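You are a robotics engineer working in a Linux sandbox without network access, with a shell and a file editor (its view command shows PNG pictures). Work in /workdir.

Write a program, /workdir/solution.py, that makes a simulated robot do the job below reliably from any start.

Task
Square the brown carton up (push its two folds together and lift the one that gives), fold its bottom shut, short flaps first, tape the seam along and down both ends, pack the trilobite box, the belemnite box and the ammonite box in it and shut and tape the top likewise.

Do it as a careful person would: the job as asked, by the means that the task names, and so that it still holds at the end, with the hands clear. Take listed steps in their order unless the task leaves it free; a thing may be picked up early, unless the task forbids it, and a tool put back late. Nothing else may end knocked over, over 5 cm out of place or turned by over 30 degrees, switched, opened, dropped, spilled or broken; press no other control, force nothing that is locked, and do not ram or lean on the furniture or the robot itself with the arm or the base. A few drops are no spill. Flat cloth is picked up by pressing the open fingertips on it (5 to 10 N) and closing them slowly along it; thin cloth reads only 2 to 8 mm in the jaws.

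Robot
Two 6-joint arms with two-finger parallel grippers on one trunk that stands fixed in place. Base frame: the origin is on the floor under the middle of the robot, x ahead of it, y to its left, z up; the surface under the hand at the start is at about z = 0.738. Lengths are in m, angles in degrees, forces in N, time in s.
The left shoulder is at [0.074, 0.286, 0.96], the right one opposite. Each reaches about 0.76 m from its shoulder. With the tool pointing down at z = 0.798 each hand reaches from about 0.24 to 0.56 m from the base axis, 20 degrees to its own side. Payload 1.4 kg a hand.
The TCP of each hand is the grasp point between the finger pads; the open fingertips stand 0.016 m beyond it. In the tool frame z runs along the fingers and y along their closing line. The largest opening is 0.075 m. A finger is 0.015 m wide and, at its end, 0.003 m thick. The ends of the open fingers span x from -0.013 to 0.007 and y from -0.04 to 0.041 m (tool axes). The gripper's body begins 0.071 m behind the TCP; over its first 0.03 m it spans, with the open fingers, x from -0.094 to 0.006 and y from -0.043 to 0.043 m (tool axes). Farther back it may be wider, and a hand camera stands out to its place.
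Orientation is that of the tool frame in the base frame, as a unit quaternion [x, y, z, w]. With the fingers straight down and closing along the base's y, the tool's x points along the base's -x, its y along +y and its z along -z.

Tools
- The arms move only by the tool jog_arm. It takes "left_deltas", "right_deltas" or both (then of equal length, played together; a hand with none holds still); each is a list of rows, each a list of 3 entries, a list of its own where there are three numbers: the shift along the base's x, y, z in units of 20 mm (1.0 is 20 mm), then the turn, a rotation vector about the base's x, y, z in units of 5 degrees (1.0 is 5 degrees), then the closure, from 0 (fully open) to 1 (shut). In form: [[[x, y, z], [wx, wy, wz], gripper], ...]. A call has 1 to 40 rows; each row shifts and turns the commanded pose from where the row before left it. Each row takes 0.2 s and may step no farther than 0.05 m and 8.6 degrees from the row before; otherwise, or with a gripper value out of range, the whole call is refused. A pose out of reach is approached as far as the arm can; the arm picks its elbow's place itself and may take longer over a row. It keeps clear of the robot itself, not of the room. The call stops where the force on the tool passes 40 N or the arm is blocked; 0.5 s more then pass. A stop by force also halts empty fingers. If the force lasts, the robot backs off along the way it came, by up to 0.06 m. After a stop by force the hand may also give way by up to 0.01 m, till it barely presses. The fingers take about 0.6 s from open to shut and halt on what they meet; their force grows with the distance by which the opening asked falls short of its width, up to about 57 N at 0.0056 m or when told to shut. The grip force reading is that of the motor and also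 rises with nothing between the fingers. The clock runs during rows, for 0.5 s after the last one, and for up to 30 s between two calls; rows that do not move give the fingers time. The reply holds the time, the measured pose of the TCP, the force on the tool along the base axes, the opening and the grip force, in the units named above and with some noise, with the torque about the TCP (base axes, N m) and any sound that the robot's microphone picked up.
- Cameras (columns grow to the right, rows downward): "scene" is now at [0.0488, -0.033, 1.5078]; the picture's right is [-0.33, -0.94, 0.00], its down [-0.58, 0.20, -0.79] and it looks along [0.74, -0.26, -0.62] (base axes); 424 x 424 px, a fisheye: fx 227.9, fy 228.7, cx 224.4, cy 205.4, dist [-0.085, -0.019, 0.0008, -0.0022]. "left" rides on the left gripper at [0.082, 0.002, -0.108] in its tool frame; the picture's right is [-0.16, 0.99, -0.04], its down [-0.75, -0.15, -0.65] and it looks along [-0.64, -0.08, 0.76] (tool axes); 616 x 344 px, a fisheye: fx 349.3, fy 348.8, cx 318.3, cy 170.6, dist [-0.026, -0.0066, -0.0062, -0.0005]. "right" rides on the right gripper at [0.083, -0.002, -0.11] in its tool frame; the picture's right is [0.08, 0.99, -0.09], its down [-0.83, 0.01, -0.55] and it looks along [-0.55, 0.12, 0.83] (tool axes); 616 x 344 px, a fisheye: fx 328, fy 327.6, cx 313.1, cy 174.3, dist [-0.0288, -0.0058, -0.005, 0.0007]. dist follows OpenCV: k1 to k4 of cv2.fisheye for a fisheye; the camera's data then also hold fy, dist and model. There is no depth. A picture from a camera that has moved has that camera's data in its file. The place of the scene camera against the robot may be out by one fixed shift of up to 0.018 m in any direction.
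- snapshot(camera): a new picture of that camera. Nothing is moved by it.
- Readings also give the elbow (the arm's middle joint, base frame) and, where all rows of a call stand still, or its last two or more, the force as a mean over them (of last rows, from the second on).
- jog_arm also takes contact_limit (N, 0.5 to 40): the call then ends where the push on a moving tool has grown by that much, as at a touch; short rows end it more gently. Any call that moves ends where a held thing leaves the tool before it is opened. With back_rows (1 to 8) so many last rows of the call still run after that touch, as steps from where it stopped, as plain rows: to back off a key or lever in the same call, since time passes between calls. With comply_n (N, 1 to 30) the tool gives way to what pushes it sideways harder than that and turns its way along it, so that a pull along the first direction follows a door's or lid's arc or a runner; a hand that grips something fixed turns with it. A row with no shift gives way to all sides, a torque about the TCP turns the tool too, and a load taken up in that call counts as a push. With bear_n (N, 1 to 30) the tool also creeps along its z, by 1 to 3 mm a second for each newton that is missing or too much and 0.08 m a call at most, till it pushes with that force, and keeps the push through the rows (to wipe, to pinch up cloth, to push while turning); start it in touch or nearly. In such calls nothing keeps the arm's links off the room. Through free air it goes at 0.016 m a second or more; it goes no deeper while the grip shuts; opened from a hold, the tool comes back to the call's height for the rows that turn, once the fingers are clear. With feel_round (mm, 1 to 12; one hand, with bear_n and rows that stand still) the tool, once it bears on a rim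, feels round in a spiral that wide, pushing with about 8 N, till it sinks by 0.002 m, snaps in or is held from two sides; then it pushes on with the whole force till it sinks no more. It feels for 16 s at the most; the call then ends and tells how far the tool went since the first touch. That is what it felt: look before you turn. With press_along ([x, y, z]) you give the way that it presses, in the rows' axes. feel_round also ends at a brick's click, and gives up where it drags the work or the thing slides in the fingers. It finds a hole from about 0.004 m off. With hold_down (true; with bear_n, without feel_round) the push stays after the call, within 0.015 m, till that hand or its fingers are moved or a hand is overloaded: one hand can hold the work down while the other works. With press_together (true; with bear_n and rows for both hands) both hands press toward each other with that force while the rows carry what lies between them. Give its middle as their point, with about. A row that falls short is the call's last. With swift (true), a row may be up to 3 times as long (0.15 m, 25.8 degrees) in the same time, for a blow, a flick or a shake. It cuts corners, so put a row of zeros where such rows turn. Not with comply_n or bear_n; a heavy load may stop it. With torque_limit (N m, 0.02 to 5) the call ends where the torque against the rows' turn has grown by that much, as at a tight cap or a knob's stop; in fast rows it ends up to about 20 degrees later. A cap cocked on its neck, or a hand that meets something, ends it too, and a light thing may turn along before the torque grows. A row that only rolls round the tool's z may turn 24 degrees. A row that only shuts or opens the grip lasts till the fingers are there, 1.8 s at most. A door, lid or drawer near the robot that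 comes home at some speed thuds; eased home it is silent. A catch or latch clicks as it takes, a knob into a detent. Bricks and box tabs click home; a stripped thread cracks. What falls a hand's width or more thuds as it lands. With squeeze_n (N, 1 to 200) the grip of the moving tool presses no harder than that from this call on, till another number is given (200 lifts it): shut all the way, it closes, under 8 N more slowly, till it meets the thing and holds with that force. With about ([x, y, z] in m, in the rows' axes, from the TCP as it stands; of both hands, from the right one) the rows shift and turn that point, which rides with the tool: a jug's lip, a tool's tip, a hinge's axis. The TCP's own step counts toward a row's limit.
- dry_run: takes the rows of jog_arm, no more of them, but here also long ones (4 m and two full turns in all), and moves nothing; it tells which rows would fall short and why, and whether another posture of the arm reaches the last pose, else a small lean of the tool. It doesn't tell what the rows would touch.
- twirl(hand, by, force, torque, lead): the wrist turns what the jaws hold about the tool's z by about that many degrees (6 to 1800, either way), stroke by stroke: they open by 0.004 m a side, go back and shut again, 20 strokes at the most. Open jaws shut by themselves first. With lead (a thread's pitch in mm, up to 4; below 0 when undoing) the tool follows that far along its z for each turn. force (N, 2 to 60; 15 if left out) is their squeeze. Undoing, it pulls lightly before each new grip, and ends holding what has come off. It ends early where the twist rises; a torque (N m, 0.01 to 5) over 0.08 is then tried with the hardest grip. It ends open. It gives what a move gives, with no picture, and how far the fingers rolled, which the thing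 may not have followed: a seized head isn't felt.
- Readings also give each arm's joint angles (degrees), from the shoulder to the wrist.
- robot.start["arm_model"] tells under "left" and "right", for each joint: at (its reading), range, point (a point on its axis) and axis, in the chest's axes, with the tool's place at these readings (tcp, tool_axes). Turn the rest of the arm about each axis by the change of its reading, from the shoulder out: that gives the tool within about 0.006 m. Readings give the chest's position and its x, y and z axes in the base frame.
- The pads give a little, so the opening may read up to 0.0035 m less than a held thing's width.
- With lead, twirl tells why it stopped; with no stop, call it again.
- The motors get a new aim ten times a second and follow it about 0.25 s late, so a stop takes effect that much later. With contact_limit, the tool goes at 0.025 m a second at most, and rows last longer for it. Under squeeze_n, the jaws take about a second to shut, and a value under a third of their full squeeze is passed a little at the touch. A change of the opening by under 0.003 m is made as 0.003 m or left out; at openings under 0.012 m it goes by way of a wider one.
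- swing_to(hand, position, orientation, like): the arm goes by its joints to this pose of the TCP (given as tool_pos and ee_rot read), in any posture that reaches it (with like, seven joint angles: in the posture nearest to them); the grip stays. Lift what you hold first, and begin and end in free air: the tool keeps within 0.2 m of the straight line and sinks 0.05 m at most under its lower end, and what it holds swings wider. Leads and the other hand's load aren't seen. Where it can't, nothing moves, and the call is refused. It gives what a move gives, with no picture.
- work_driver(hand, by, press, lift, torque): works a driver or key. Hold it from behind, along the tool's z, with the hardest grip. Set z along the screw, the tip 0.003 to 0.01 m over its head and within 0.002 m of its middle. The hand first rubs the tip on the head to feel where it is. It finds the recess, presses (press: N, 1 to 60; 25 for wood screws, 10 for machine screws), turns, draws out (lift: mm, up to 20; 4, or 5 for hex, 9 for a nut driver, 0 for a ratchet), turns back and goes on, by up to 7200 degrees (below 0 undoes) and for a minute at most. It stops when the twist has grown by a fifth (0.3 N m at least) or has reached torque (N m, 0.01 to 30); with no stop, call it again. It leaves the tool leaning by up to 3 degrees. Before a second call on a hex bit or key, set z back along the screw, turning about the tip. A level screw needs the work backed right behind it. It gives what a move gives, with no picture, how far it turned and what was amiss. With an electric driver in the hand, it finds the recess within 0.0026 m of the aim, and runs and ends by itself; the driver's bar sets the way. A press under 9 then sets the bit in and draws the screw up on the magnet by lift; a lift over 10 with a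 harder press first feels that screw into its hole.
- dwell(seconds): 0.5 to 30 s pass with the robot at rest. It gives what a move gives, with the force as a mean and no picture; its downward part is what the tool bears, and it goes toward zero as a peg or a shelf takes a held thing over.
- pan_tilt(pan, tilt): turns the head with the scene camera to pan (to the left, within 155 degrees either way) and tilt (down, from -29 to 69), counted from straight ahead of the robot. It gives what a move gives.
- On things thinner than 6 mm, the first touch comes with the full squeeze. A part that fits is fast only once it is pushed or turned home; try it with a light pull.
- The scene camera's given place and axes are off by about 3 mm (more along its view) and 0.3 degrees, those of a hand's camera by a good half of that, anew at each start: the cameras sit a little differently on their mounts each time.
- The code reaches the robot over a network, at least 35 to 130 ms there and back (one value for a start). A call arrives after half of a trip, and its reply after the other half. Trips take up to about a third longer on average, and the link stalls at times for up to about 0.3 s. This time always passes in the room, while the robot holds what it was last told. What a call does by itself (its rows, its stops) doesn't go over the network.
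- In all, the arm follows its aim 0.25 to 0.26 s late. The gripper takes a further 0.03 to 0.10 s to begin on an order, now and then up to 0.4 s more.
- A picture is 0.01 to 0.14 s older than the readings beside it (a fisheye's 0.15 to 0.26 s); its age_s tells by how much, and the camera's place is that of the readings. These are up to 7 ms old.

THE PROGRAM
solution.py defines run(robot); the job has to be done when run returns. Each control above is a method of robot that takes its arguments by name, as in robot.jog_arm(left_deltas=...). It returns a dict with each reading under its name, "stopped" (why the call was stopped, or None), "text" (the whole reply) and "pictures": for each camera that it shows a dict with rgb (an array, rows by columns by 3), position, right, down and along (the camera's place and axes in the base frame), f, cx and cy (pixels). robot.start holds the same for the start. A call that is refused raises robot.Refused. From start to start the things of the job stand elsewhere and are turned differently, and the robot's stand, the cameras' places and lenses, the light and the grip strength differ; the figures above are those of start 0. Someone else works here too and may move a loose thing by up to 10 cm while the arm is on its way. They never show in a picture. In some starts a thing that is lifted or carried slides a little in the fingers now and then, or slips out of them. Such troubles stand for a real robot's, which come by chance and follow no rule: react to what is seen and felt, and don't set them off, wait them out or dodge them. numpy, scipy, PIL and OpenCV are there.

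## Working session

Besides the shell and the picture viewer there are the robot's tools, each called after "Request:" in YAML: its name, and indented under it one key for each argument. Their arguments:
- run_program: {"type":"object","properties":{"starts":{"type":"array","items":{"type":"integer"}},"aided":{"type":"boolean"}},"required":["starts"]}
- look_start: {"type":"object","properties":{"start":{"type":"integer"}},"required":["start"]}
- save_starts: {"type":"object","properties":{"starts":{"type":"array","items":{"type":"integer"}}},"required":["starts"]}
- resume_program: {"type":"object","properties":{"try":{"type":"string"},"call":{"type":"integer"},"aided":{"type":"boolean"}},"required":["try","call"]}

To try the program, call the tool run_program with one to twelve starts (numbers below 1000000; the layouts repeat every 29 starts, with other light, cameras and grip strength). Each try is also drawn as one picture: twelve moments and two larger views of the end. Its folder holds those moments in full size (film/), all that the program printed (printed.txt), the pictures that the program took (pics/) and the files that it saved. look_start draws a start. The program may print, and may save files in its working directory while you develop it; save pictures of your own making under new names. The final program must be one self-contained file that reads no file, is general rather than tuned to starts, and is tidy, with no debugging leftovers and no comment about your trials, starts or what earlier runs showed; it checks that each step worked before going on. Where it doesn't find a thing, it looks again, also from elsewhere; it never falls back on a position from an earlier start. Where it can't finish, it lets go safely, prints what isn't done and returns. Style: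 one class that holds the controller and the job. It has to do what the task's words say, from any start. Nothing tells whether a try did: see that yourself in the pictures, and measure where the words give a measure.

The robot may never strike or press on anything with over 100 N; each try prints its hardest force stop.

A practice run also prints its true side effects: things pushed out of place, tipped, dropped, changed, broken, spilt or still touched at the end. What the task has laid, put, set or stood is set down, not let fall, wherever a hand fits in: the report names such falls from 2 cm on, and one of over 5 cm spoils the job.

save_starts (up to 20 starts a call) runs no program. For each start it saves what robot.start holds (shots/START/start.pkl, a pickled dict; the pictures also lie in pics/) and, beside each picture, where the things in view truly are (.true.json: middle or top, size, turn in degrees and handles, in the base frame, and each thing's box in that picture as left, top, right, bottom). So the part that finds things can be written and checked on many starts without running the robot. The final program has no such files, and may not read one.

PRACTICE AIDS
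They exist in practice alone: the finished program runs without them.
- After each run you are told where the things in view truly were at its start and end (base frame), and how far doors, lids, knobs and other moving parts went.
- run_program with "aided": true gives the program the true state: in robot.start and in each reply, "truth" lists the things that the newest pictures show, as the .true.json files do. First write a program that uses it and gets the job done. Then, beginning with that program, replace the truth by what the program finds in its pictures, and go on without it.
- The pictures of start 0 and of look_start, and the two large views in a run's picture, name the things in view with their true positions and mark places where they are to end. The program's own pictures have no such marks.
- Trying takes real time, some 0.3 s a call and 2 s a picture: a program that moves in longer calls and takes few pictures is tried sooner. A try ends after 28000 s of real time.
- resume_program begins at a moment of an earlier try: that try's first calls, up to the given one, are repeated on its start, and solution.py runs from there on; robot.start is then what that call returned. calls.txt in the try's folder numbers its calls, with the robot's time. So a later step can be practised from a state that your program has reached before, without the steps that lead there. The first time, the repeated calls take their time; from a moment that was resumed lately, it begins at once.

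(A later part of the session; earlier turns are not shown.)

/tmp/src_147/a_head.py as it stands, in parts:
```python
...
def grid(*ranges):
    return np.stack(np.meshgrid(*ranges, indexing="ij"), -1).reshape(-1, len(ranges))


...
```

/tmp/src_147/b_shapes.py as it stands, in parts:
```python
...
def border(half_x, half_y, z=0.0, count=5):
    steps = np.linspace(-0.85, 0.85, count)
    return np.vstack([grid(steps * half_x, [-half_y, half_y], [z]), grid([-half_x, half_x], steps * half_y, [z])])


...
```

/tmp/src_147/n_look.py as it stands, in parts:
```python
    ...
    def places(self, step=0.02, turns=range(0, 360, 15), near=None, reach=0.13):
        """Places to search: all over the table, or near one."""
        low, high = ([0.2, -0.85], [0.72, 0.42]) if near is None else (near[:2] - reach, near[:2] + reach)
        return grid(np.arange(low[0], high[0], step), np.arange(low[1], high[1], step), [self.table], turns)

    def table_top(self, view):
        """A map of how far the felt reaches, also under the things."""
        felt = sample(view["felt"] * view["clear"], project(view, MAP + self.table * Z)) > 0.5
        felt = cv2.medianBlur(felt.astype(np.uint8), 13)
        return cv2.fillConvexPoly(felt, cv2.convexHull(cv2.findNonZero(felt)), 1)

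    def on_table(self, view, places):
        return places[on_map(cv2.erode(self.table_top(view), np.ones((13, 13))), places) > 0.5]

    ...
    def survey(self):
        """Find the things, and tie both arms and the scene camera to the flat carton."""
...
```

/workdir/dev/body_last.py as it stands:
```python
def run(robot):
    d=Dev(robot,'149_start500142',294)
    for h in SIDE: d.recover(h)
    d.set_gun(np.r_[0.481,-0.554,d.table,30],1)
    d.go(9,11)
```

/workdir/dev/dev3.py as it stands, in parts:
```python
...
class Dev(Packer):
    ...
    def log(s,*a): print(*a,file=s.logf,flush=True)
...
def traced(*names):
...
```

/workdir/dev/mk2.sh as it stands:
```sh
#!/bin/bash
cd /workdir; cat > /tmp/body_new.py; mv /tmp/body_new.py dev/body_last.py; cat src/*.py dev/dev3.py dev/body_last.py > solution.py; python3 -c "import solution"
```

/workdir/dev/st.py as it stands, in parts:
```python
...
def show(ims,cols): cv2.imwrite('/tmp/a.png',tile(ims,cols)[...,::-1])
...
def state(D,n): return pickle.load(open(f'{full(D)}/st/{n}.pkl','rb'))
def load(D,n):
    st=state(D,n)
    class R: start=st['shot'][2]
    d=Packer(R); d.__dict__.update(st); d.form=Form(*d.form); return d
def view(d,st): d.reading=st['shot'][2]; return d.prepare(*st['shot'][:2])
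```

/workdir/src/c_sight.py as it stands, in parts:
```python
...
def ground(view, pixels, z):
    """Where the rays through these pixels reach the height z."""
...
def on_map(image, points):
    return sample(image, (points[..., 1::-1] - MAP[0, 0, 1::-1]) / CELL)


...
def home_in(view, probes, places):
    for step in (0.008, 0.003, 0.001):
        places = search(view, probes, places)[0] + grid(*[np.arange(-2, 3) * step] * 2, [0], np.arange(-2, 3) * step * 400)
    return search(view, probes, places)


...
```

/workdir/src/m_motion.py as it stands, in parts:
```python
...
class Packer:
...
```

View /tmp/a.png

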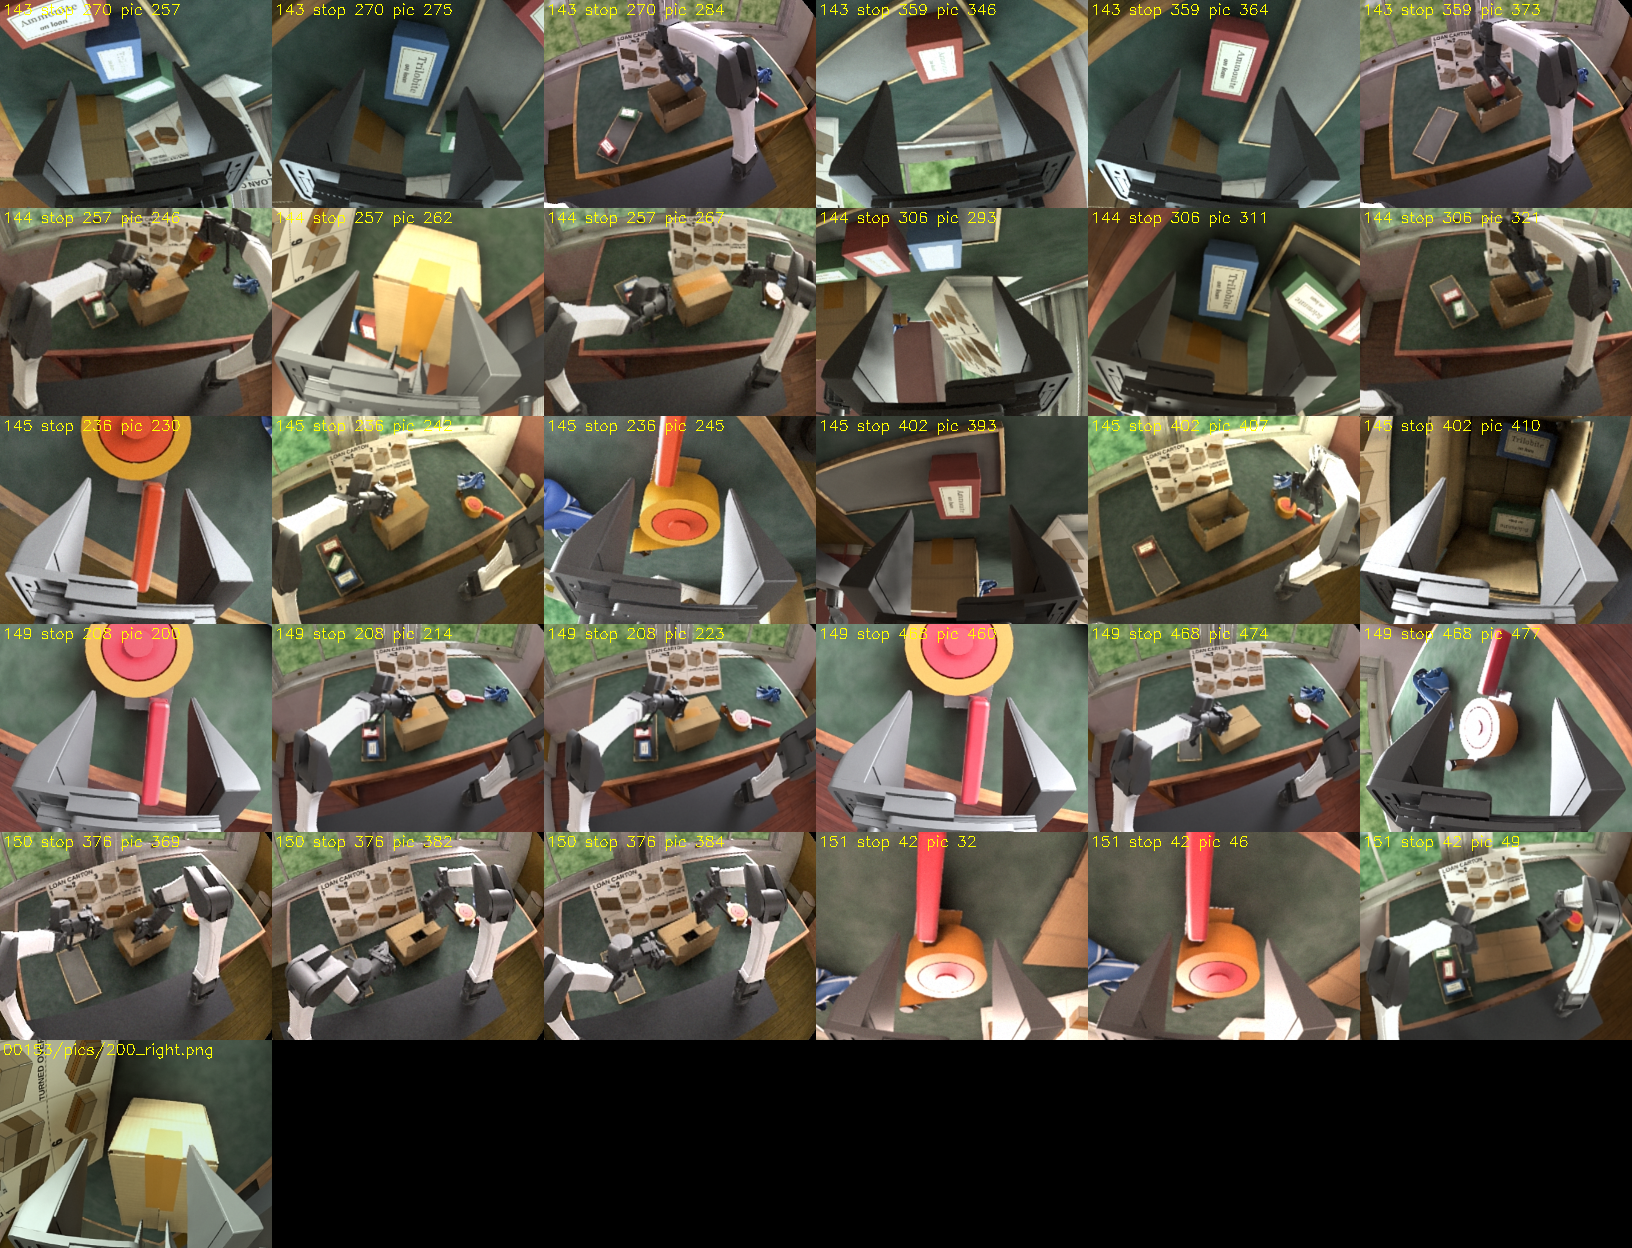

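Request:
run_program:
  starts: [500155,500156,500157,500158,500159,500160,500161,500162,500163]

```text
start 500155: the program ran to its end; ended at 1127 s after 569 calls; force stops 0; side effects: none; picture: runs/155_start500155/film.png
truly, at the start (base frame, m): brown carton middle [0.41, -0.29, 0.751], turned -88.0 degrees; trilobite box middle [0.61, -0.058, 0.775], turned -110.0 degrees; brown carton inside top [0.371, -0.291, 0.823], turned -88.0 degrees; belemnite box middle [0.546, 0.08, 0.775], turned 1.0 degrees; ammonite box middle [0.577, 0.014, 0.775], turned -153.0 degrees; brown carton left bottom flap middle [0.332, -0.263, 0.757], turned to 0.0 degrees (shut 90.0, open 0.0); brown carton front bottom flap middle [0.329, -0.293, 0.751], turned to 0.0 degrees (shut 90.0, open 0.0); brown carton left wall middle [0.409, -0.26, 0.757], turned to 2.0 degrees (shut 90.0, open 0.0); brown carton left top flap middle [0.487, -0.257, 0.757], turned to 0.0 degrees (shut 90.0, open 0.0); brown carton front top flap middle [0.492, -0.287, 0.751], turned to 0.0 degrees (shut 90.0, open 0.0); brown carton back bottom flap middle [0.334, -0.433, 0.76], turned to 0.0 degrees (shut 90.0, open 0.0); brown carton back wall middle [0.415, -0.43, 0.76], turned to 178.0 degrees (shut 90.0, open 0.0); brown carton back top flap middle [0.497, -0.427, 0.76], turned to 0.0 degrees (shut 90.0, open 0.0); loan board middle [0.577, 0.014, 0.756], turned 28.0 degrees; red tape gun middle [0.441, -0.618, 0.778], turned 3.0 degrees
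truly, at the end (base frame, m): brown carton middle [0.531, -0.187, 0.797], turned -83.0 degrees; brown carton inside top [0.46, -0.197, 0.757], turned -83.0 degrees; belemnite box middle [0.481, -0.263, 0.773], turned -172.0 degrees; ammonite box middle [0.473, -0.197, 0.77], turned 9.0 degrees; brown carton right top flap middle [0.468, -0.265, 0.838], turned to 90.0 degrees (shut 90.0, open 0.0); brown carton right wall middle [0.473, -0.3, 0.797], turned to 88.1 degrees (shut 90.0, open 0.0); brown carton back top flap middle [0.425, -0.206, 0.842], turned to 90.3 degrees (shut 90.0, open 0.0); red tape gun middle [0.439, -0.614, 0.778], turned 3.0 degrees; brown carton back wall middle [0.389, -0.21, 0.797], turned to 91.9 degrees (shut 90.0, open 0.0); brown carton right bottom flap middle [0.468, -0.265, 0.755], turned to 89.7 degrees (shut 90.0, open 0.0); brown carton front top flap middle [0.496, -0.192, 0.842], turned to 90.3 degrees (shut 90.0, open 0.0); brown carton back bottom flap middle [0.425, -0.206, 0.751], turned to 90.0 degrees (shut 90.0, open 0.0); brown carton left top flap middle [0.453, -0.133, 0.838], turned to 90.0 degrees (shut 90.0, open 0.0); brown carton left wall middle [0.447, -0.098, 0.797], turned to 88.1 degrees (shut 90.0, open 0.0)
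truly, parts that move: brown carton left bottom flap turns from 90 (shut) to 0 (open) degrees: 0 at the start, 0 to 109.7 on the way, 89.7 at the end; brown carton front bottom flap turns from 90 (shut) to 0 (open) degrees: 0 at the start, 0 to 90.4 on the way, 90 at the end; brown carton left wall turns from 90 (shut) to 0 (open) degrees: 2 at the start, 2 to 135 on the way, 88.1 at the end; brown carton left top flap turns from 90 (shut) to 0 (open) degrees: 0 at the start, 0 to 111.2 on the way, 90 at the end; brown carton front top flap turns from 90 (shut) to 0 (open) degrees: 0 at the start, -3.9 to 90.4 on the way, 90.3 at the end; brown carton back bottom flap turns from 90 (shut) to 0 (open) degrees: 0 at the start, -9.7 to 90.4 on the way, 90 at the end; brown carton back wall turns from 90 (shut) to 0 (open) degrees: 178 at the start, 45 to 178 on the way, 91.9 at the end; brown carton back top flap turns from 90 (shut) to 0 (open) degrees: 0 at the start, -6.9 to 90.4 on the way, 90.3 at the end

start 500156: the program ran to its end; ended at 1064 s after 578 calls; force stops 0; side effects: none; picture: runs/155_start500156/film.png
truly, at the start (base frame, m): brown carton middle [0.497, -0.268, 0.749], turned -67.0 degrees; trilobite box middle [0.589, -0.002, 0.773], turned 7.0 degrees; brown carton inside top [0.461, -0.283, 0.821], turned -67.0 degrees; belemnite box middle [0.587, -0.079, 0.773], turned -4.0 degrees; ammonite box middle [0.586, 0.095, 0.773], turned 169.0 degrees; brown carton left bottom flap middle [0.414, -0.27, 0.756], turned to 0.0 degrees (shut 90.0, open 0.0); brown carton front bottom flap middle [0.423, -0.3, 0.749], turned to 0.0 degrees (shut 90.0, open 0.0); brown carton left wall middle [0.486, -0.24, 0.756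], turned to 2.0 degrees (shut 90.0, open 0.0); brown carton left top flap middle [0.557, -0.21, 0.756], turned to 0.0 degrees (shut 90.0, open 0.0); brown carton back bottom flap middle [0.477, -0.428, 0.758], turned to 0.0 degrees (shut 90.0, open 0.0); brown carton front top flap middle [0.572, -0.236, 0.749], turned to 0.0 degrees (shut 90.0, open 0.0); brown carton back wall middle [0.552, -0.396, 0.758], turned to 178.0 degrees (shut 90.0, open 0.0); brown carton back top flap middle [0.627, -0.365, 0.758], turned to 0.0 degrees (shut 90.0, open 0.0); loan board middle [0.593, 0.009, 0.754], turned -177.0 degrees
truly, at the end (base frame, m): brown carton middle [0.537, -0.216, 0.795], turned -81.0 degrees; brown carton inside top [0.466, -0.227, 0.755], turned -81.0 degrees; ammonite box middle [0.483, -0.23, 0.768], turned 8.0 degrees; brown carton right top flap middle [0.475, -0.295, 0.837], turned to 90.0 degrees (shut 90.0, open 0.0); brown carton back top flap middle [0.431, -0.238, 0.841], turned to 90.3 degrees (shut 90.0, open 0.0); brown carton back wall middle [0.396, -0.243, 0.795], turned to 92.4 degrees (shut 90.0, open 0.0); brown carton right wall middle [0.482, -0.33, 0.795], turned to 87.6 degrees (shut 90.0, open 0.0); brown carton right bottom flap middle [0.475, -0.295, 0.753], turned to 89.7 degrees (shut 90.0, open 0.0); brown carton front top flap middle [0.502, -0.221, 0.841], turned to 90.3 degrees (shut 90.0, open 0.0); brown carton back bottom flap middle [0.431, -0.238, 0.749], turned to 90.0 degrees (shut 90.0, open 0.0); brown carton left top flap middle [0.458, -0.164, 0.837], turned to 90.0 degrees (shut 90.0, open 0.0); red tape gun middle [0.496, -0.645, 0.777], turned -10.0 degrees; brown carton left wall middle [0.451, -0.129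, 0.795], turned to 87.6 degrees (shut 90.0, open 0.0)
truly, parts that move: brown carton left bottom flap turns from 90 (shut) to 0 (open) degrees: 0 at the start, 0 to 116.2 on the way, 89.7 at the end; brown carton front bottom flap turns from 90 (shut) to 0 (open) degrees: 0 at the start, -1.4 to 90.4 on the way, 90 at the end; brown carton left wall turns from 90 (shut) to 0 (open) degrees: 2 at the start, 2 to 135 on the way, 87.6 at the end; brown carton left top flap turns from 90 (shut) to 0 (open) degrees: 0 at the start, 0 to 114 on the way, 90 at the end; brown carton back bottom flap turns from 90 (shut) to 0 (open) degrees: 0 at the start, -9.7 to 90.4 on the way, 90 at the end; brown carton front top flap turns from 90 (shut) to 0 (open) degrees: 0 at the start, -4.4 to 90.4 on the way, 90.3 at the end; brown carton back wall turns from 90 (shut) to 0 (open) degrees: 178 at the start, 45 to 178 on the way, 92.4 at the end; brown carton back top flap turns from 90 (shut) to 0 (open) degrees: 0 at the start, -0.2 to 90.4 on the way, 90.3 at the end

start 500157: the program ran to its end; ended at 1044 s after 568 calls; force stops 0; side effects: none; picture: runs/155_start500157/film.png
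truly, at the start (base frame, m): brown carton middle [0.433, -0.101, 0.736], turned -107.0 degrees; trilobite box middle [0.517, 0.255, 0.761], turned -25.0 degrees; brown carton inside top [0.395, -0.089, 0.807], turned -107.0 degrees; belemnite box middle [0.493, 0.19, 0.761], turned 155.0 degrees; ammonite box middle [0.427, 0.114, 0.761], turned -37.0 degrees; brown carton left bottom flap middle [0.368, -0.05, 0.742], turned to 0.0 degrees (shut 90.0, open 0.0); brown carton front bottom flap middle [0.356, -0.077, 0.736], turned to 0.0 degrees (shut 90.0, open 0.0); brown carton back bottom flap middle [0.315, -0.211, 0.745], turned to 0.0 degrees (shut 90.0, open 0.0); brown carton left wall middle [0.442, -0.072, 0.742], turned to 2.0 degrees (shut 90.0, open 0.0); brown carton back wall middle [0.393, -0.235, 0.745], turned to 178.0 degrees (shut 90.0, open 0.0); brown carton left top flap middle [0.516, -0.094, 0.742], turned to 0.0 degrees (shut 90.0, open 0.0); brown carton front top flap middle [0.511, -0.124, 0.736], turned to 0.0 degrees (shut 90.0, open 0.0); brown carton back top flap middle [0.471, -0.258, 0.745], turned to 0.0 degrees (shut 90.0, open 0.0); loan board middle [0.479, 0.193, 0.74], turned -29.0 degrees
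truly, at the end (base frame, m): brown carton middle [0.529, -0.189, 0.781], turned -83.0 degrees; ammonite box middle [0.476, -0.198, 0.756], turned -174.0 degrees; red tape gun middle [0.393, -0.521, 0.763], turned 1.0 degrees; brown carton right top flap middle [0.467, -0.263, 0.823], turned to 90.0 degrees (shut 90.0, open 0.0); brown carton right wall middle [0.471, -0.299, 0.781], turned to 90.7 degrees (shut 90.0, open 0.0); brown carton back top flap middle [0.422, -0.201, 0.827], turned to 90.3 degrees (shut 90.0, open 0.0); brown carton back wall middle [0.387, -0.206, 0.781], turned to 89.3 degrees (shut 90.0, open 0.0); brown carton front top flap middle [0.494, -0.194, 0.827], turned to 90.3 degrees (shut 90.0, open 0.0); brown carton left top flap middle [0.449, -0.132, 0.823], turned to 90.0 degrees (shut 90.0, open 0.0); loan board middle [0.479, 0.193, 0.74], turned -29.0 degrees; brown carton front bottom flap middle [0.494, -0.194, 0.736], turned to 90.0 degrees (shut 90.0, open 0.0)
truly, parts that move: brown carton left bottom flap turns from 90 (shut) to 0 (open) degrees: 0 at the start, 0 to 125.5 on the way, 89.7 at the end; brown carton front bottom flap turns from 90 (shut) to 0 (open) degrees: 0 at the start, 0 to 90.4 on the way, 90 at the end; brown carton back bottom flap turns from 90 (shut) to 0 (open) degrees: 0 at the start, -4.3 to 90.4 on the way, 90 at the end; brown carton left wall turns from 90 (shut) to 0 (open) degrees: 2 at the start, 2 to 135 on the way, 90.7 at the end; brown carton back wall turns from 90 (shut) to 0 (open) degrees: 178 at the start, 45 to 178 on the way, 89.3 at the end; brown carton left top flap turns from 90 (shut) to 0 (open) degrees: 0 at the start, 0 to 113.5 on the way, 90 at the end; brown carton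 front top flap turns from 90 (shut) to 0 (open) degrees: 0 at the start, -3.5 to 90.4 on the way, 90.3 at the end; brown carton back top flap turns from 90 (shut) to 0 (open) degrees: 0 at the start, -8.4 to 90.4 on the way, 90.3 at the end

start 500158: the program ran to its end; ended at 1000 s after 530 calls; force stops 0; side effects: none; picture: runs/155_start500158/film.png
truly, at the start (base frame, m): brown carton middle [0.377, -0.115, 0.732], turned -84.0 degrees; trilobite box middle [0.298, 0.067, 0.756], turned 34.0 degrees; brown carton inside top [0.338, -0.12, 0.803], turned -84.0 degrees; belemnite box middle [0.371, 0.117, 0.756], turned -65.0 degrees; ammonite box middle [0.439, 0.177, 0.756], turned 133.0 degrees; brown carton left bottom flap middle [0.297, -0.094, 0.738], turned to 0.0 degrees (shut 90.0, open 0.0); brown carton left wall middle [0.374, -0.085, 0.738], turned to 2.0 degrees (shut 90.0, open 0.0); brown carton front bottom flap middle [0.296, -0.124, 0.732], turned to 0.0 degrees (shut 90.0, open 0.0); brown carton left top flap middle [0.451, -0.077, 0.738], turned to 0.0 degrees (shut 90.0, open 0.0); brown carton front top flap middle [0.458, -0.107, 0.732], turned to 0.0 degrees (shut 90.0, open 0.0); brown carton back bottom flap middle [0.311, -0.263, 0.741], turned to 0.0 degrees (shut 90.0, open 0.0); brown carton back wall middle [0.392, -0.255, 0.741], turned to 178.0 degrees (shut 90.0, open 0.0); loan board middle [0.357, 0.12, 0.736], turned 123.0 degrees; brown carton back top flap middle [0.473, -0.246, 0.741], turned to 0.0 degrees (shut 90.0, open 0.0); carton leaflet middle [0.707, -0.127, 0.863], turned -80.0 degrees
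truly, at the end (base frame, m): brown carton middle [0.53, -0.187, 0.777], turned -86.0 degrees; ammonite box middle [0.474, -0.196, 0.752], turned 3.0 degrees; brown carton right top flap middle [0.462, -0.26, 0.819], turned to 90.0 degrees (shut 90.0, open 0.0); red tape gun middle [0.464, -0.498, 0.759], turned -14.0 degrees; brown carton right wall middle [0.465, -0.296, 0.777], turned to 88.4 degrees (shut 90.0, open 0.0); brown carton back top flap middle [0.422, -0.198, 0.823], turned to 90.3 degrees (shut 90.0, open 0.0); brown carton back wall middle [0.387, -0.201, 0.777], turned to 91.6 degrees (shut 90.0, open 0.0); brown carton front top flap middle [0.494, -0.189, 0.823], turned to 90.3 degrees (shut 90.0, open 0.0); loan board middle [0.357, 0.121, 0.736], turned 123.0 degrees; brown carton front bottom flap middle [0.494, -0.189, 0.732], turned to 90.0 degrees (shut 90.0, open 0.0)
truly, parts that move: brown carton left bottom flap turns from 90 (shut) to 0 (open) degrees: 0 at the start, 0 to 112.5 on the way, 89.7 at the end; brown carton left wall turns from 90 (shut) to 0 (open) degrees: 2 at the start, 2 to 135 on the way, 88.4 at the end; brown carton front bottom flap turns from 90 (shut) to 0 (open) degrees: 0 at the start, -1.1 to 90.4 on the way, 90 at the end; brown carton left top flap turns from 90 (shut) to 0 (open) degrees: 0 at the start, 0 to 110.7 on the way, 90 at the end; brown carton front top flap turns from 90 (shut) to 0 (open) degrees: 0 at the start, -2.9 to 90.4 on the way, 90.3 at the end; brown carton back bottom flap turns from 90 (shut) to 0 (open) degrees: 0 at the start, -5.3 to 90.4 on the way, 90 at the end; brown carton back wall turns from 90 (shut) to 0 (open) degrees: 178 at the start, 45 to 178 on the way, 91.6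 at the end; brown carton back top flap turns from 90 (shut) to 0 (open) degrees: 0 at the start, -7.1 to 90.4 on the way, 90.3 at the end

start 500159: the program ran to its end; ended at 960 s after 530 calls; force stops 0; side effects: none; picture: runs/155_start500159/film.png
truly, at the start (base frame, m): brown carton middle [0.38, -0.15, 0.74], turned -74.0 degrees; trilobite box middle [0.382, 0.031, 0.766], turned 11.0 degrees; brown carton inside top [0.342, -0.161, 0.811], turned -74.0 degrees; belemnite box middle [0.353, 0.096, 0.766], turned -2.0 degrees; ammonite box middle [0.329, 0.193, 0.766], turned 33.0 degrees; brown carton left wall middle [0.371, -0.121, 0.746], turned to 2.0 degrees (shut 90.0, open 0.0); brown carton left bottom flap middle [0.297, -0.142, 0.746], turned to 0.0 degrees (shut 90.0, open 0.0); brown carton front bottom flap middle [0.302, -0.172, 0.74], turned to 0.0 degrees (shut 90.0, open 0.0); brown carton left top flap middle [0.446, -0.099, 0.746], turned to 0.0 degrees (shut 90.0, open 0.0); brown carton front top flap middle [0.458, -0.127, 0.74], turned to 0.0 degrees (shut 90.0, open 0.0); brown carton back wall middle [0.419, -0.284, 0.749], turned to 178.0 degrees (shut 90.0, open 0.0); brown carton back bottom flap middle [0.341, -0.307, 0.749], turned to 0.0 degrees (shut 90.0, open 0.0); loan board middle [0.357, 0.112, 0.744], turned -158.0 degrees; brown carton back top flap middle [0.497, -0.261, 0.749], turned to 0.0 degrees (shut 90.0, open 0.0); carton leaflet middle [0.711, -0.285, 0.871], turned -84.0 degrees; red tape gun middle [0.364, -0.517, 0.767], turned -9.0 degrees
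truly, at the end (base frame, m): brown carton middle [0.532, -0.186, 0.785], turned -82.0 degrees; brown carton inside top [0.461, -0.196, 0.746], turned -82.0 degrees; ammonite box middle [0.484, -0.196, 0.761], turned 9.0 degrees; red tape gun middle [0.368, -0.522, 0.767], turned -7.0 degrees; brown carton right top flap middle [0.468, -0.265, 0.827], turned to 90.0 degrees (shut 90.0, open 0.0); brown carton right wall middle [0.474, -0.3, 0.785], turned to 87.3 degrees (shut 90.0, open 0.0); brown carton back top flap middle [0.426, -0.207, 0.831], turned to 90.3 degrees (shut 90.0, open 0.0); brown carton back wall middle [0.39, -0.211, 0.785], turned to 92.7 degrees (shut 90.0, open 0.0); brown carton right bottom flap middle [0.468, -0.265, 0.743], turned to 89.7 degrees (shut 90.0, open 0.0); brown carton front top flap middle [0.496, -0.191, 0.831], turned to 90.3 degrees (shut 90.0, open 0.0); brown carton back bottom flap middle [0.426, -0.207, 0.74], turned to 90.0 degrees (shut 90.0, open 0.0); brown carton left top flap middle [0.454, -0.133, 0.827], turned to 90.0 degrees (shut 90.0, open 0.0); loan board middle [0.357, 0.111, 0.744], turned -157.0 degrees; brown carton left wall middle [0.447, -0.098, 0.785], turned to 87.3 degrees (shut 90.0, open 0.0)
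truly, parts that move: brown carton left wall turns from 90 (shut) to 0 (open) degrees: 2 at the start, 2 to 135 on the way, 87.3 at the end; brown carton left bottom flap turns from 90 (shut) to 0 (open) degrees: 0 at the start, 0 to 110.5 on the way, 89.7 at the end; brown carton front bottom flap turns from 90 (shut) to 0 (open) degrees: 0 at the start, 0 to 90.4 on the way, 90 at the end; brown carton left top flap turns from 90 (shut) to 0 (open) degrees: 0 at the start, 0 to 109.8 on the way, 90 at the end; brown carton front top flap turns from 90 (shut) to 0 (open) degrees: 0 at the start, -3.6 to 90.4 on the way, 90.3 at the end; brown carton back wall turns from 90 (shut) to 0 (open) degrees: 178 at the start, 45 to 178 on the way, 92.7 at the end; brown carton back bottom flap turns from 90 (shut) to 0 (open) degrees: 0 at the start, -4.7 to 90.4 on the way, 90 at the end; brown carton back top flap turns from 90 (shut) to 0 (open) degrees: 0 at the start, -11.5 to 90.4 on the way, 90.3 at the end

start 500160: the program ran to its end; ended at 1066 s after 560 calls; force stops 0; side effects: none; picture: runs/155_start500160/film.png
truly, at the start (base frame, m): brown carton middle [0.49, -0.172, 0.733], turned -105.0 degrees; trilobite box middle [0.536, 0.016, 0.755], turned -36.0 degrees; brown carton inside top [0.452, -0.162, 0.804], turned -105.0 degrees; belemnite box middle [0.363, 0.049, 0.755], turned 148.0 degrees; ammonite box middle [0.458, 0.051, 0.755], turned 79.0 degrees; brown carton back bottom flap middle [0.375, -0.286, 0.741], turned to 0.0 degrees (shut 90.0, open 0.0); brown carton front bottom flap middle [0.412, -0.151, 0.733], turned to 0.0 degrees (shut 90.0, open 0.0); brown carton right bottom flap middle [0.371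, -0.316, 0.735], turned to -0.0 degrees (shut 90.0, open 0.0); brown carton left bottom flap middle [0.423, -0.123, 0.739], turned to 0.0 degrees (shut 90.0, open 0.0); brown carton back wall middle [0.453, -0.307, 0.741], turned to 178.0 degrees (shut 90.0, open 0.0); brown carton left wall middle [0.498, -0.143, 0.739], turned to 2.0 degrees (shut 90.0, open 0.0); brown carton back top flap middle [0.532, -0.329, 0.741], turned to 0.0 degrees (shut 90.0, open 0.0); brown carton front top flap middle [0.569, -0.193, 0.733], turned to 0.0 degrees (shut 90.0, open 0.0); brown carton left top flap middle [0.573, -0.163, 0.739], turned to 0.0 degrees (shut 90.0, open 0.0); loan board middle [0.451, 0.044, 0.736], turned -109.0 degrees
truly, at the end (base frame, m): brown carton middle [0.533, -0.199, 0.778], turned -86.0 degrees; ammonite box middle [0.474, -0.205, 0.751], turned 7.0 degrees; brown carton right top flap middle [0.465, -0.273, 0.82], turned to 90.0 degrees (shut 90.0, open 0.0); brown carton right wall middle [0.469, -0.309, 0.778], turned to 87.3 degrees (shut 90.0, open 0.0); brown carton back top flap middle [0.426, -0.213, 0.824], turned to 90.3 degrees (shut 90.0, open 0.0); brown carton back wall middle [0.39, -0.215, 0.778], turned to 92.7 degrees (shut 90.0, open 0.0); red tape gun middle [0.479, -0.605, 0.76], turned 7.0 degrees; brown carton front top flap middle [0.497, -0.201, 0.824], turned to 90.3 degrees (shut 90.0, open 0.0); brown carton left top flap middle [0.458, -0.141, 0.82], turned to 90.0 degrees (shut 90.0, open 0.0)
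truly, parts that move: brown carton back bottom flap turns from 90 (shut) to 0 (open) degrees: 0 at the start, -7.5 to 90.4 on the way, 90 at the end; brown carton front bottom flap turns from 90 (shut) to 0 (open) degrees: 0 at the start, 0 to 90.4 on the way, 90 at the end; brown carton right bottom flap turns from 90 (shut) to 0 (open) degrees: -0 at the start, -0 to 114.7 on the way, 89.7 at the end; brown carton left bottom flap turns from 90 (shut) to 0 (open) degrees: 0 at the start, 0 to 107.6 on the way, 89.7 at the end; brown carton back wall turns from 90 (shut) to 0 (open) degrees: 178 at the start, 45 to 178 on the way, 92.7 at the end; brown carton left wall turns from 90 (shut) to 0 (open) degrees: 2 at the start, 2 to 135 on the way, 87.3 at the end; brown carton back top flap turns from 90 (shut) to 0 (open) degrees: 0 at the start, -8.7 to 90.4 on the way, 90.3 at the end; brown carton front top flap turns from 90 (shut) to 0 (open) degrees: 0 at the start, -3.3 to 90.3 on the way, 90.3 at the end

start 500161: the simulator could not run this start; take another

start 500162: the program ran to its end; ended at 1046 s after 568 calls; force stops 0; side effects: none; picture: runs/155_start500162/film.png
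truly, at the start (base frame, m): brown carton middle [0.383, -0.05, 0.739], turned -50.0 degrees; trilobite box middle [0.386, 0.209, 0.762], turned -123.0 degrees; brown carton inside top [0.353, -0.075, 0.811], turned -50.0 degrees; belemnite box middle [0.456, 0.185, 0.762], turned -121.0 degrees; ammonite box middle [0.313, 0.25, 0.762], turned -118.0 degrees; loan board middle [0.39, 0.222, 0.743], turned -119.0 degrees; brown carton left bottom flap middle [0.305, -0.077, 0.746], turned to 0.0 degrees (shut 90.0, open 0.0); brown carton left wall middle [0.364, -0.027, 0.746], turned to 2.0 degrees (shut 90.0, open 0.0); brown carton front bottom flap middle [0.321, -0.102, 0.739], turned to 0.0 degrees (shut 90.0, open 0.0); brown carton left top flap middle [0.422, 0.024, 0.746], turned to 0.0 degrees (shut 90.0, open 0.0); brown carton front top flap middle [0.445, 0.003, 0.739], turned to 0.0 degrees (shut 90.0, open 0.0); brown carton back bottom flap middle [0.412, -0.209, 0.748], turned to 0.0 degrees (shut 90.0, open 0.0); brown carton back wall middle [0.474, -0.156, 0.748], turned to 178.0 degrees (shut 90.0, open 0.0); brown carton back top flap middle [0.536, -0.103, 0.748], turned to 0.0 degrees (shut 90.0, open 0.0)
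truly, at the end (base frame, m): brown carton middle [0.529, -0.187, 0.785], turned -84.0 degrees; ammonite box middle [0.481, -0.196, 0.758], turned -175.0 degrees; red tape gun middle [0.421, -0.478, 0.767], turned 6.0 degrees; brown carton right top flap middle [0.462, -0.263, 0.827], turned to 90.0 degrees (shut 90.0, open 0.0); brown carton right wall middle [0.467, -0.299, 0.785], turned to 87.3 degrees (shut 90.0, open 0.0); brown carton back top flap middle [0.422, -0.204, 0.831], turned to 90.3 degrees (shut 90.0, open 0.0); brown carton back wall middle [0.386, -0.207, 0.785], turned to 92.7 degrees (shut 90.0, open 0.0); loan board middle [0.391, 0.222, 0.743], turned -119.0 degrees; brown carton front top flap middle [0.493, -0.191, 0.831], turned to 90.3 degrees (shut 90.0, open 0.0); brown carton left top flap middle [0.453, -0.131, 0.827], turned to 90.0 degrees (shut 90.0, open 0.0); polishing cloth middle [0.5, -0.713, 0.765], its own corners [[0.485, -0.698, 0.739], [0.519, -0.806, 0.746], [0.525, -0.654, 0.79], [0.525, -0.596, 0.739]], 19% lying open
truly, parts that move: brown carton left bottom flap turns from 90 (shut) to 0 (open) degrees: 0 at the start, 0 to 111.6 on the way, 89.7 at the end; brown carton left wall turns from 90 (shut) to 0 (open) degrees: 2 at the start, 2 to 135 on the way, 87.3 at the end; brown carton front bottom flap turns from 90 (shut) to 0 (open) degrees: 0 at the start, 0 to 90.4 on the way, 90 at the end; brown carton left top flap turns from 90 (shut) to 0 (open) degrees: 0 at the start, 0 to 112.5 on the way, 90 at the end; brown carton front top flap turns from 90 (shut) to 0 (open) degrees: 0 at the start, -2.4 to 90.4 on the way, 90.3 at the end; brown carton back bottom flap turns from 90 (shut) to 0 (open) degrees: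 0 at the start, -11.3 to 90.4 on the way, 90 at the end; brown carton back wall turns from 90 (shut) to 0 (open) degrees: 178 at the start, 45 to 178 on the way, 92.7 at the end; brown carton back top flap turns from 90 (shut) to 0 (open) degrees: 0 at the start, -5.4 to 90.4 on the way, 90.3 at the end

start 500163: the program ran to its end; ended at 856 s after 480 calls; force stops 0; side effects: none; picture: runs/155_start500163/film.png
truly, at the start (base frame, m): brown carton middle [0.427, -0.273, 0.74], turned -99.0 degrees; trilobite box middle [0.584, 0.052, 0.765], turned -33.0 degrees; brown carton inside top [0.387, -0.267, 0.811], turned -99.0 degrees; belemnite box middle [0.483, -0.1, 0.765], turned -117.0 degrees; ammonite box middle [0.539, -0.035, 0.765], turned 148.0 degrees; brown carton left bottom flap middle [0.355, -0.231, 0.746], turned to 0.0 degrees (shut 90.0, open 0.0); brown carton front bottom flap middle [0.346, -0.26, 0.74], turned to 0.0 degrees (shut 90.0, open 0.0); brown carton back bottom flap middle [0.325, -0.399, 0.748], turned to 0.0 degrees (shut 90.0, open 0.0); brown carton left wall middle [0.431, -0.243, 0.746], turned to 2.0 degrees (shut 90.0, open 0.0); brown carton back wall middle [0.405, -0.411, 0.748], turned to 178.0 degrees (shut 90.0, open 0.0); brown carton left top flap middle [0.508, -0.255, 0.746], turned to 0.0 degrees (shut 90.0, open 0.0); brown carton front top flap middle [0.507, -0.285, 0.74], turned to 0.0 degrees (shut 90.0, open 0.0); brown carton back top flap middle [0.486, -0.423, 0.748], turned to 0.0 degrees (shut 90.0, open 0.0); loan board middle [0.533, -0.029, 0.744], turned 153.0 degrees
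truly, at the end (base frame, m): trilobite box middle [0.584, 0.052, 0.765], turned -33.0 degrees; brown carton inside top [0.387, -0.267, 0.811], turned -99.0 degrees; belemnite box middle [0.483, -0.1, 0.765], turned -117.0 degrees; ammonite box middle [0.539, -0.035, 0.765], turned 148.0 degrees; brown carton back bottom flap middle [0.325, -0.399, 0.748], turned to 0.0 degrees (shut 90.0, open 0.0); brown carton back wall middle [0.405, -0.411, 0.748], turned to 178.0 degrees (shut 90.0, open 0.0); brown carton front bottom flap middle [0.346, -0.26, 0.74], turned to 0.0 degrees (shut 90.0, open 0.0); brown carton back top flap middle [0.486, -0.423, 0.748], turned to 0.0 degrees (shut 90.0, open 0.0); brown carton left bottom flap middle [0.355, -0.231, 0.746], turned to 0.0 degrees (shut 90.0, open 0.0); red tape gun middle [0.444, -0.634, 0.767], turned -2.0 degrees; brown carton left wall middle [0.431, -0.243, 0.746], turned to 2.0 degrees (shut 90.0, open 0.0); brown carton front top flap middle [0.507, -0.285, 0.74], turned to 0.0 degrees (shut 90.0, open 0.0); brown carton left top flap middle [0.508, -0.255, 0.746], turned to 0.0 degrees (shut 90.0, open 0.0)
truly, parts that move: brown carton left bottom flap turns from 90 (shut) to 0 (open) degrees: 0 at the start, 0 to 0 on the way, 0 at the end; brown carton front bottom flap turns from 90 (shut) to 0 (open) degrees: 0 at the start, 0 to 0 on the way, 0 at the end; brown carton back bottom flap turns from 90 (shut) to 0 (open) degrees: 0 at the start, 0 to 0 on the way, 0 at the end; brown carton left wall turns from 90 (shut) to 0 (open) degrees: 2 at the start, 2 to 2 on the way, 2 at the end; brown carton back wall turns from 90 (shut) to 0 (open) degrees: 178 at the start, 178 to 178 on the way,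 178 at the end; brown carton left top flap turns from 90 (shut) to 0 (open) degrees: 0 at the start, 0 to 0 on the way, 0 at the end; brown carton front top flap turns from 90 (shut) to 0 (open) degrees: 0 at the start, 0 to 0 on the way, 0 at the end; brown carton back top flap turns from 90 (shut) to 0 (open) degrees: 0 at the start, 0 to 0 on the way, 0 at the end
Stopped: the carton, the boxes and the tape gun were not all found. Not done: finding the things, making room, squaring the carton up, turning its bottom up, folding the bottom, taping the bottom from one end, taping the bottom from the other end, tipping the carton over, standing it upright, packing the trilobite box, packing the belemnite box, packing the ammonite box, folding the top, taping the top from one end, taping the top from the other end, putting the tape gun back.
```

```bash
cd /workdir && cat > /tmp/s.py <<'E'
import cv2,numpy as np,glob
fs=[f for f in sorted(glob.glob('runs/155_start500163/pics/*.png')) if '/000_' not in f][:9]
ims=[cv2.imread(f) for f in fs]
h=[cv2.resize(i,(308,172)) for i in ims[1:]]
cv2.imwrite('/tmp/a.png',np.hstack([cv2.resize(ims[0],(688,688)),np.vstack([np.hstack([h[i],h[i+4]]) for i in range(4)])]))
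E
python3 /tmp/s.py; dev/mk2.sh <<'E'
traced('take_stock','calibrate','spot_leaflet','spot_flat','spot_gun','spot_boxes')
def run(robot):
    d=Dev(robot)
    def rest(*a,out=35):
        if out==88: raise KeyboardInterrupt
        Packer.rest(d,*a,out=out)
    Dev.rest=staticmethod(rest)
    try: d.survey()
    except KeyboardInterrupt: pass
    d.log(d.table,d.sight)
E
```

```text
(no output)
```

View /tmp/a.png

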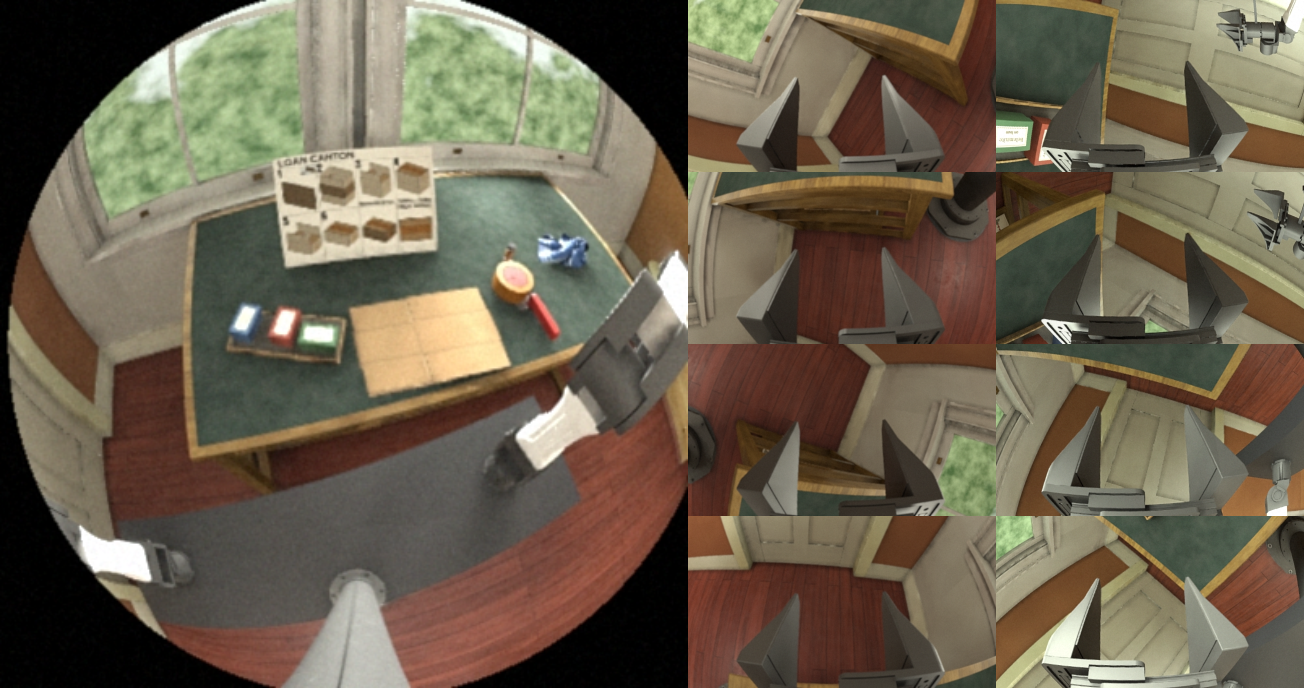

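Request:
run_program:
  starts: [500163]
  aided: true

```text
start 500163: the program ran to its end; ended at 122 s after 64 calls; force stops 0; side effects: none; picture: runs/156_start500163/film.png
truly, at the start (base frame, m): brown carton middle [0.427, -0.273, 0.74], turned -99.0 degrees; trilobite box middle [0.584, 0.052, 0.765], turned -33.0 degrees; brown carton inside top [0.387, -0.267, 0.811], turned -99.0 degrees; belemnite box middle [0.483, -0.1, 0.765], turned -117.0 degrees; ammonite box middle [0.539, -0.035, 0.765], turned 148.0 degrees; brown carton left bottom flap middle [0.355, -0.231, 0.746], turned to 0.0 degrees (shut 90.0, open 0.0); brown carton front bottom flap middle [0.346, -0.26, 0.74], turned to 0.0 degrees (shut 90.0, open 0.0); brown carton back bottom flap middle [0.325, -0.399, 0.748], turned to 0.0 degrees (shut 90.0, open 0.0); brown carton left wall middle [0.431, -0.243, 0.746], turned to 2.0 degrees (shut 90.0, open 0.0); brown carton back wall middle [0.405, -0.411, 0.748], turned to 178.0 degrees (shut 90.0, open 0.0); brown carton left top flap middle [0.508, -0.255, 0.746], turned to 0.0 degrees (shut 90.0, open 0.0); brown carton front top flap middle [0.507, -0.285, 0.74], turned to 0.0 degrees (shut 90.0, open 0.0); brown carton back top flap middle [0.486, -0.423, 0.748], turned to 0.0 degrees (shut 90.0, open 0.0); loan board middle [0.533, -0.029, 0.744], turned 153.0 degrees
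truly, at the end (base frame, m): brown carton middle [0.427, -0.273, 0.74], turned -99.0 degrees; trilobite box middle [0.584, 0.052, 0.765], turned -33.0 degrees; brown carton inside top [0.387, -0.267, 0.811], turned -99.0 degrees; belemnite box middle [0.483, -0.1, 0.765], turned -117.0 degrees; ammonite box middle [0.539, -0.035, 0.765], turned 148.0 degrees; brown carton back bottom flap middle [0.325, -0.399, 0.748], turned to 0.0 degrees (shut 90.0, open 0.0); brown carton back wall middle [0.405, -0.411, 0.748], turned to 178.0 degrees (shut 90.0, open 0.0); brown carton front bottom flap middle [0.346, -0.26, 0.74], turned to 0.0 degrees (shut 90.0, open 0.0); brown carton back top flap middle [0.486, -0.423, 0.748], turned to 0.0 degrees (shut 90.0, open 0.0); brown carton left bottom flap middle [0.355, -0.231, 0.746], turned to 0.0 degrees (shut 90.0, open 0.0); red tape gun middle [0.444, -0.634, 0.767], turned -2.0 degrees; brown carton left wall middle [0.431, -0.243, 0.746], turned to 2.0 degrees (shut 90.0, open 0.0); brown carton front top flap middle [0.507, -0.285, 0.74], turned to 0.0 degrees (shut 90.0, open 0.0); brown carton left top flap middle [0.508, -0.255, 0.746], turned to 0.0 degrees (shut 90.0, open 0.0)
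truly, parts that move: brown carton left bottom flap turns from 90 (shut) to 0 (open) degrees: 0 at the start, 0 to 0 on the way, 0 at the end; brown carton front bottom flap turns from 90 (shut) to 0 (open) degrees: 0 at the start, 0 to 0 on the way, 0 at the end; brown carton back bottom flap turns from 90 (shut) to 0 (open) degrees: 0 at the start, 0 to 0 on the way, 0 at the end; brown carton left wall turns from 90 (shut) to 0 (open) degrees: 2 at the start, 2 to 2 on the way, 2 at the end; brown carton back wall turns from 90 (shut) to 0 (open) degrees: 178 at the start, 178 to 178 on the way, 178 at the end; brown carton left top flap turns from 90 (shut) to 0 (open) degrees: 0 at the start, 0 to 0 on the way, 0 at the end; brown carton front top flap turns from 90 (shut) to 0 (open) degrees: 0 at the start, 0 to 0 on the way, 0 at the end; brown carton back top flap turns from 90 (shut) to 0 (open) degrees: 0 at the start, 0 to 0 on the way, 0 at the end
```

```bash
cd /workdir && grep "^!\|scene\|^0\.7" runs/156_start500163/log.txt | cut -c1-150
```

```text
  # 3 scene 
! spot_flat ([517,394,740,-4] 0.606) 
! spot_gun ([446,-626,740,0] 0.799) 
! spot_boxes {tril:[593,63,784,-33] ammo:[547,-26,784,-32] bele:[489,-91,784,63]} 
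! spot_leaflet ([708,-275,740,-11] 1) 
! take_stock True 0.8s
! calibrate False 0.9s
! calibrate False 0.9s
  # 32 scene 
! spot_flat ([477,343,740,86] 0.291) 
! spot_gun ([446,-625,740,0] 0.737) 
! spot_boxes {tril:[592,63,784,-34] ammo:[546,-25,784,-31] bele:[489,-91,784,62]} 
! spot_leaflet ([705,-290,740,-10] 1) 
! take_stock True 0.8s
! calibrate False 1.1s
! calibrate False 1.1s
0.74 [0. 0. 0.]
```

```bash
cd /workdir && grep -n "def classify" -A22 src/c_sight.py | cut -d- -f2- | cut -c1-150; grep -n "def search" -A24 src/c_sight.py | cut -d- -f2- | cut -c1-150; cat > /tmp/s.py <<'E'
from st import *
st=state('156',3); d=load('156',3); v=view(d,st)
print(v['green'],v['tint'][210,265],v['tint'][300,120])
top=on_map(d.table_top(v),ground(v,np.indices((424,424))[::-1].transpose(1,2,0),d.table))
g=lambda m:np.dstack([m*255]*3)
inside=grid(np.linspace(-0.1, 0.1, 4), np.linspace(-0.155, 0.155, 5), [0.01])
for turns in np.arange(-63, 117, 9).reshape(4, -1):
    p,s=home_in(v,[(v["card"], inside), (v["card"], border(0.104, 0.158, 0.01)),(v["felt"], border(0.134, 0.188))], d.on_table(v,d.places(0.02, turns))); print(p.round(3),s)
show([g(v['card']),g(v['felt']),v['rgb']*(0.4+0.6*top[...,None])],3)
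E
dev/py /tmp/s.py
```

```text
56:def classify(view, table, brown, felt):
    """Add to a view how much each pixel looks like felt, card, red plastic or glare, from 0 to 1."""
    rgb = view["rgb"] + 8
    spots = project(view, grid(np.arange(0.25, 0.62, 0.01), np.arange(-0.7, 0.3, 0.01), [table]))
    colours = sample(np.log(cv2.blur(rgb, (3, 3))), np.vstack([view["middle"], spots[sample(view["clear"], spots) > 0.99]]))
    if felt is None:
        redness = colours @ [1.2, -1, 0]
        felt = np.median(colours[redness <= np.percentile(redness, 25)], 0)
    for _ in range(3):
        off = colours - felt
        felt = np.median([felt, *colours[(np.ptp(off, axis=1) < 0.12) & (np.abs(off.mean(1)) < 0.4)]], 0)
    tint = np.log(cv2.GaussianBlur(rgb, (0, 0), 0.6)) - felt
    warmth = rgb[..., 0] - 1.2 * np.exp(felt[0] - felt[2]) * rgb[..., 2]
    view["green"], view["tint"], off = felt, tint, tint
    for _ in range(4):
        view["felt"] = ramp(np.linalg.norm(np.diff(off), axis=-1), 0.2, 0.1) * ramp(np.abs(off.mean(-1)), 0.7, 0.45)
        weight = (view["felt"] * view["clear"])[..., None] * np.ones(3, np.float32)
        off = tint - cv2.blur(tint * weight, (31, 31)) / (cv2.blur(weight, (31, 31)) + 0.1)
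    view["card"] = spread(ramp(tint[..., 0] - tint[..., 2], 0.6 * brown, 0.75 * brown),
                          3) * ramp(warmth / np.maximum(spread(warmth, 3), 5), 0.15, 0.85)
    view["red"] = ramp(np.log(rgb[..., 0] * rgb[..., 1:].min(-1) / rgb[..., 1] ** 2), 0.08, 0.24)
    view["glare"] = ramp(rgb.min(-1), 195, 225)

86:def search(view, probes, places):
    """The place at which the probes (an image and points of the thing, each) read most, and its score, 1 at best."""
    readings = [sample(np.dstack([(2 * image - 1) * view["clear"], view["clear"]]), project(view, at_all(places, points))).mean(1)
                for image, points in probes]
    readings = np.array([reading[:, 0] / (0.15 + 0.85 * reading[:, 1]) for reading in readings])
    scores = (readings.mean(0) + readings.min(0)) / 2
    return places[scores.argmax()], scores.max()


def home_in(view, probes, places):
    for step in (0.008, 0.003, 0.001):
        places = search(view, probes, places)[0] + grid(*[np.arange(-2, 3) * step] * 2, [0], np.arange(-2, 3) * step * 400)
    return search(view, probes, places)


def fit(view, weights, shape, start, steps):
    """The parameters whose shape covers most weight, and the share that this is of all the weight around it."""
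    cols, rows, width, height = cv2.boundingRect(spread(silhouette(view, shape(start)), 81).astype(np.uint8))
    if not width:
        return start, 0.0
    window = cv2.resize(weights[rows:rows + height, cols:cols + width].astype(np.float32), None, fx=3, fy=3)

    def covered(parameters):
        return window[silhouette(view, shape(parameters), (cols, rows), 3, window.shape) > 0]

[4.370394 4.482829 4.352981] [1.1519942  0.8437171  0.63891935] [ 0.21145058 -0.38218784 -0.47423768]
[  0.47    0.362   0.74  -42.2  ] 0.46839714
[ 0.497  0.39   0.74  -9.4  ] 0.6059561
[ 0.525  0.424  0.74  31.2  ] 0.49486184
[ 0.371 -0.39   0.74  85.   ] 0.54307085
```

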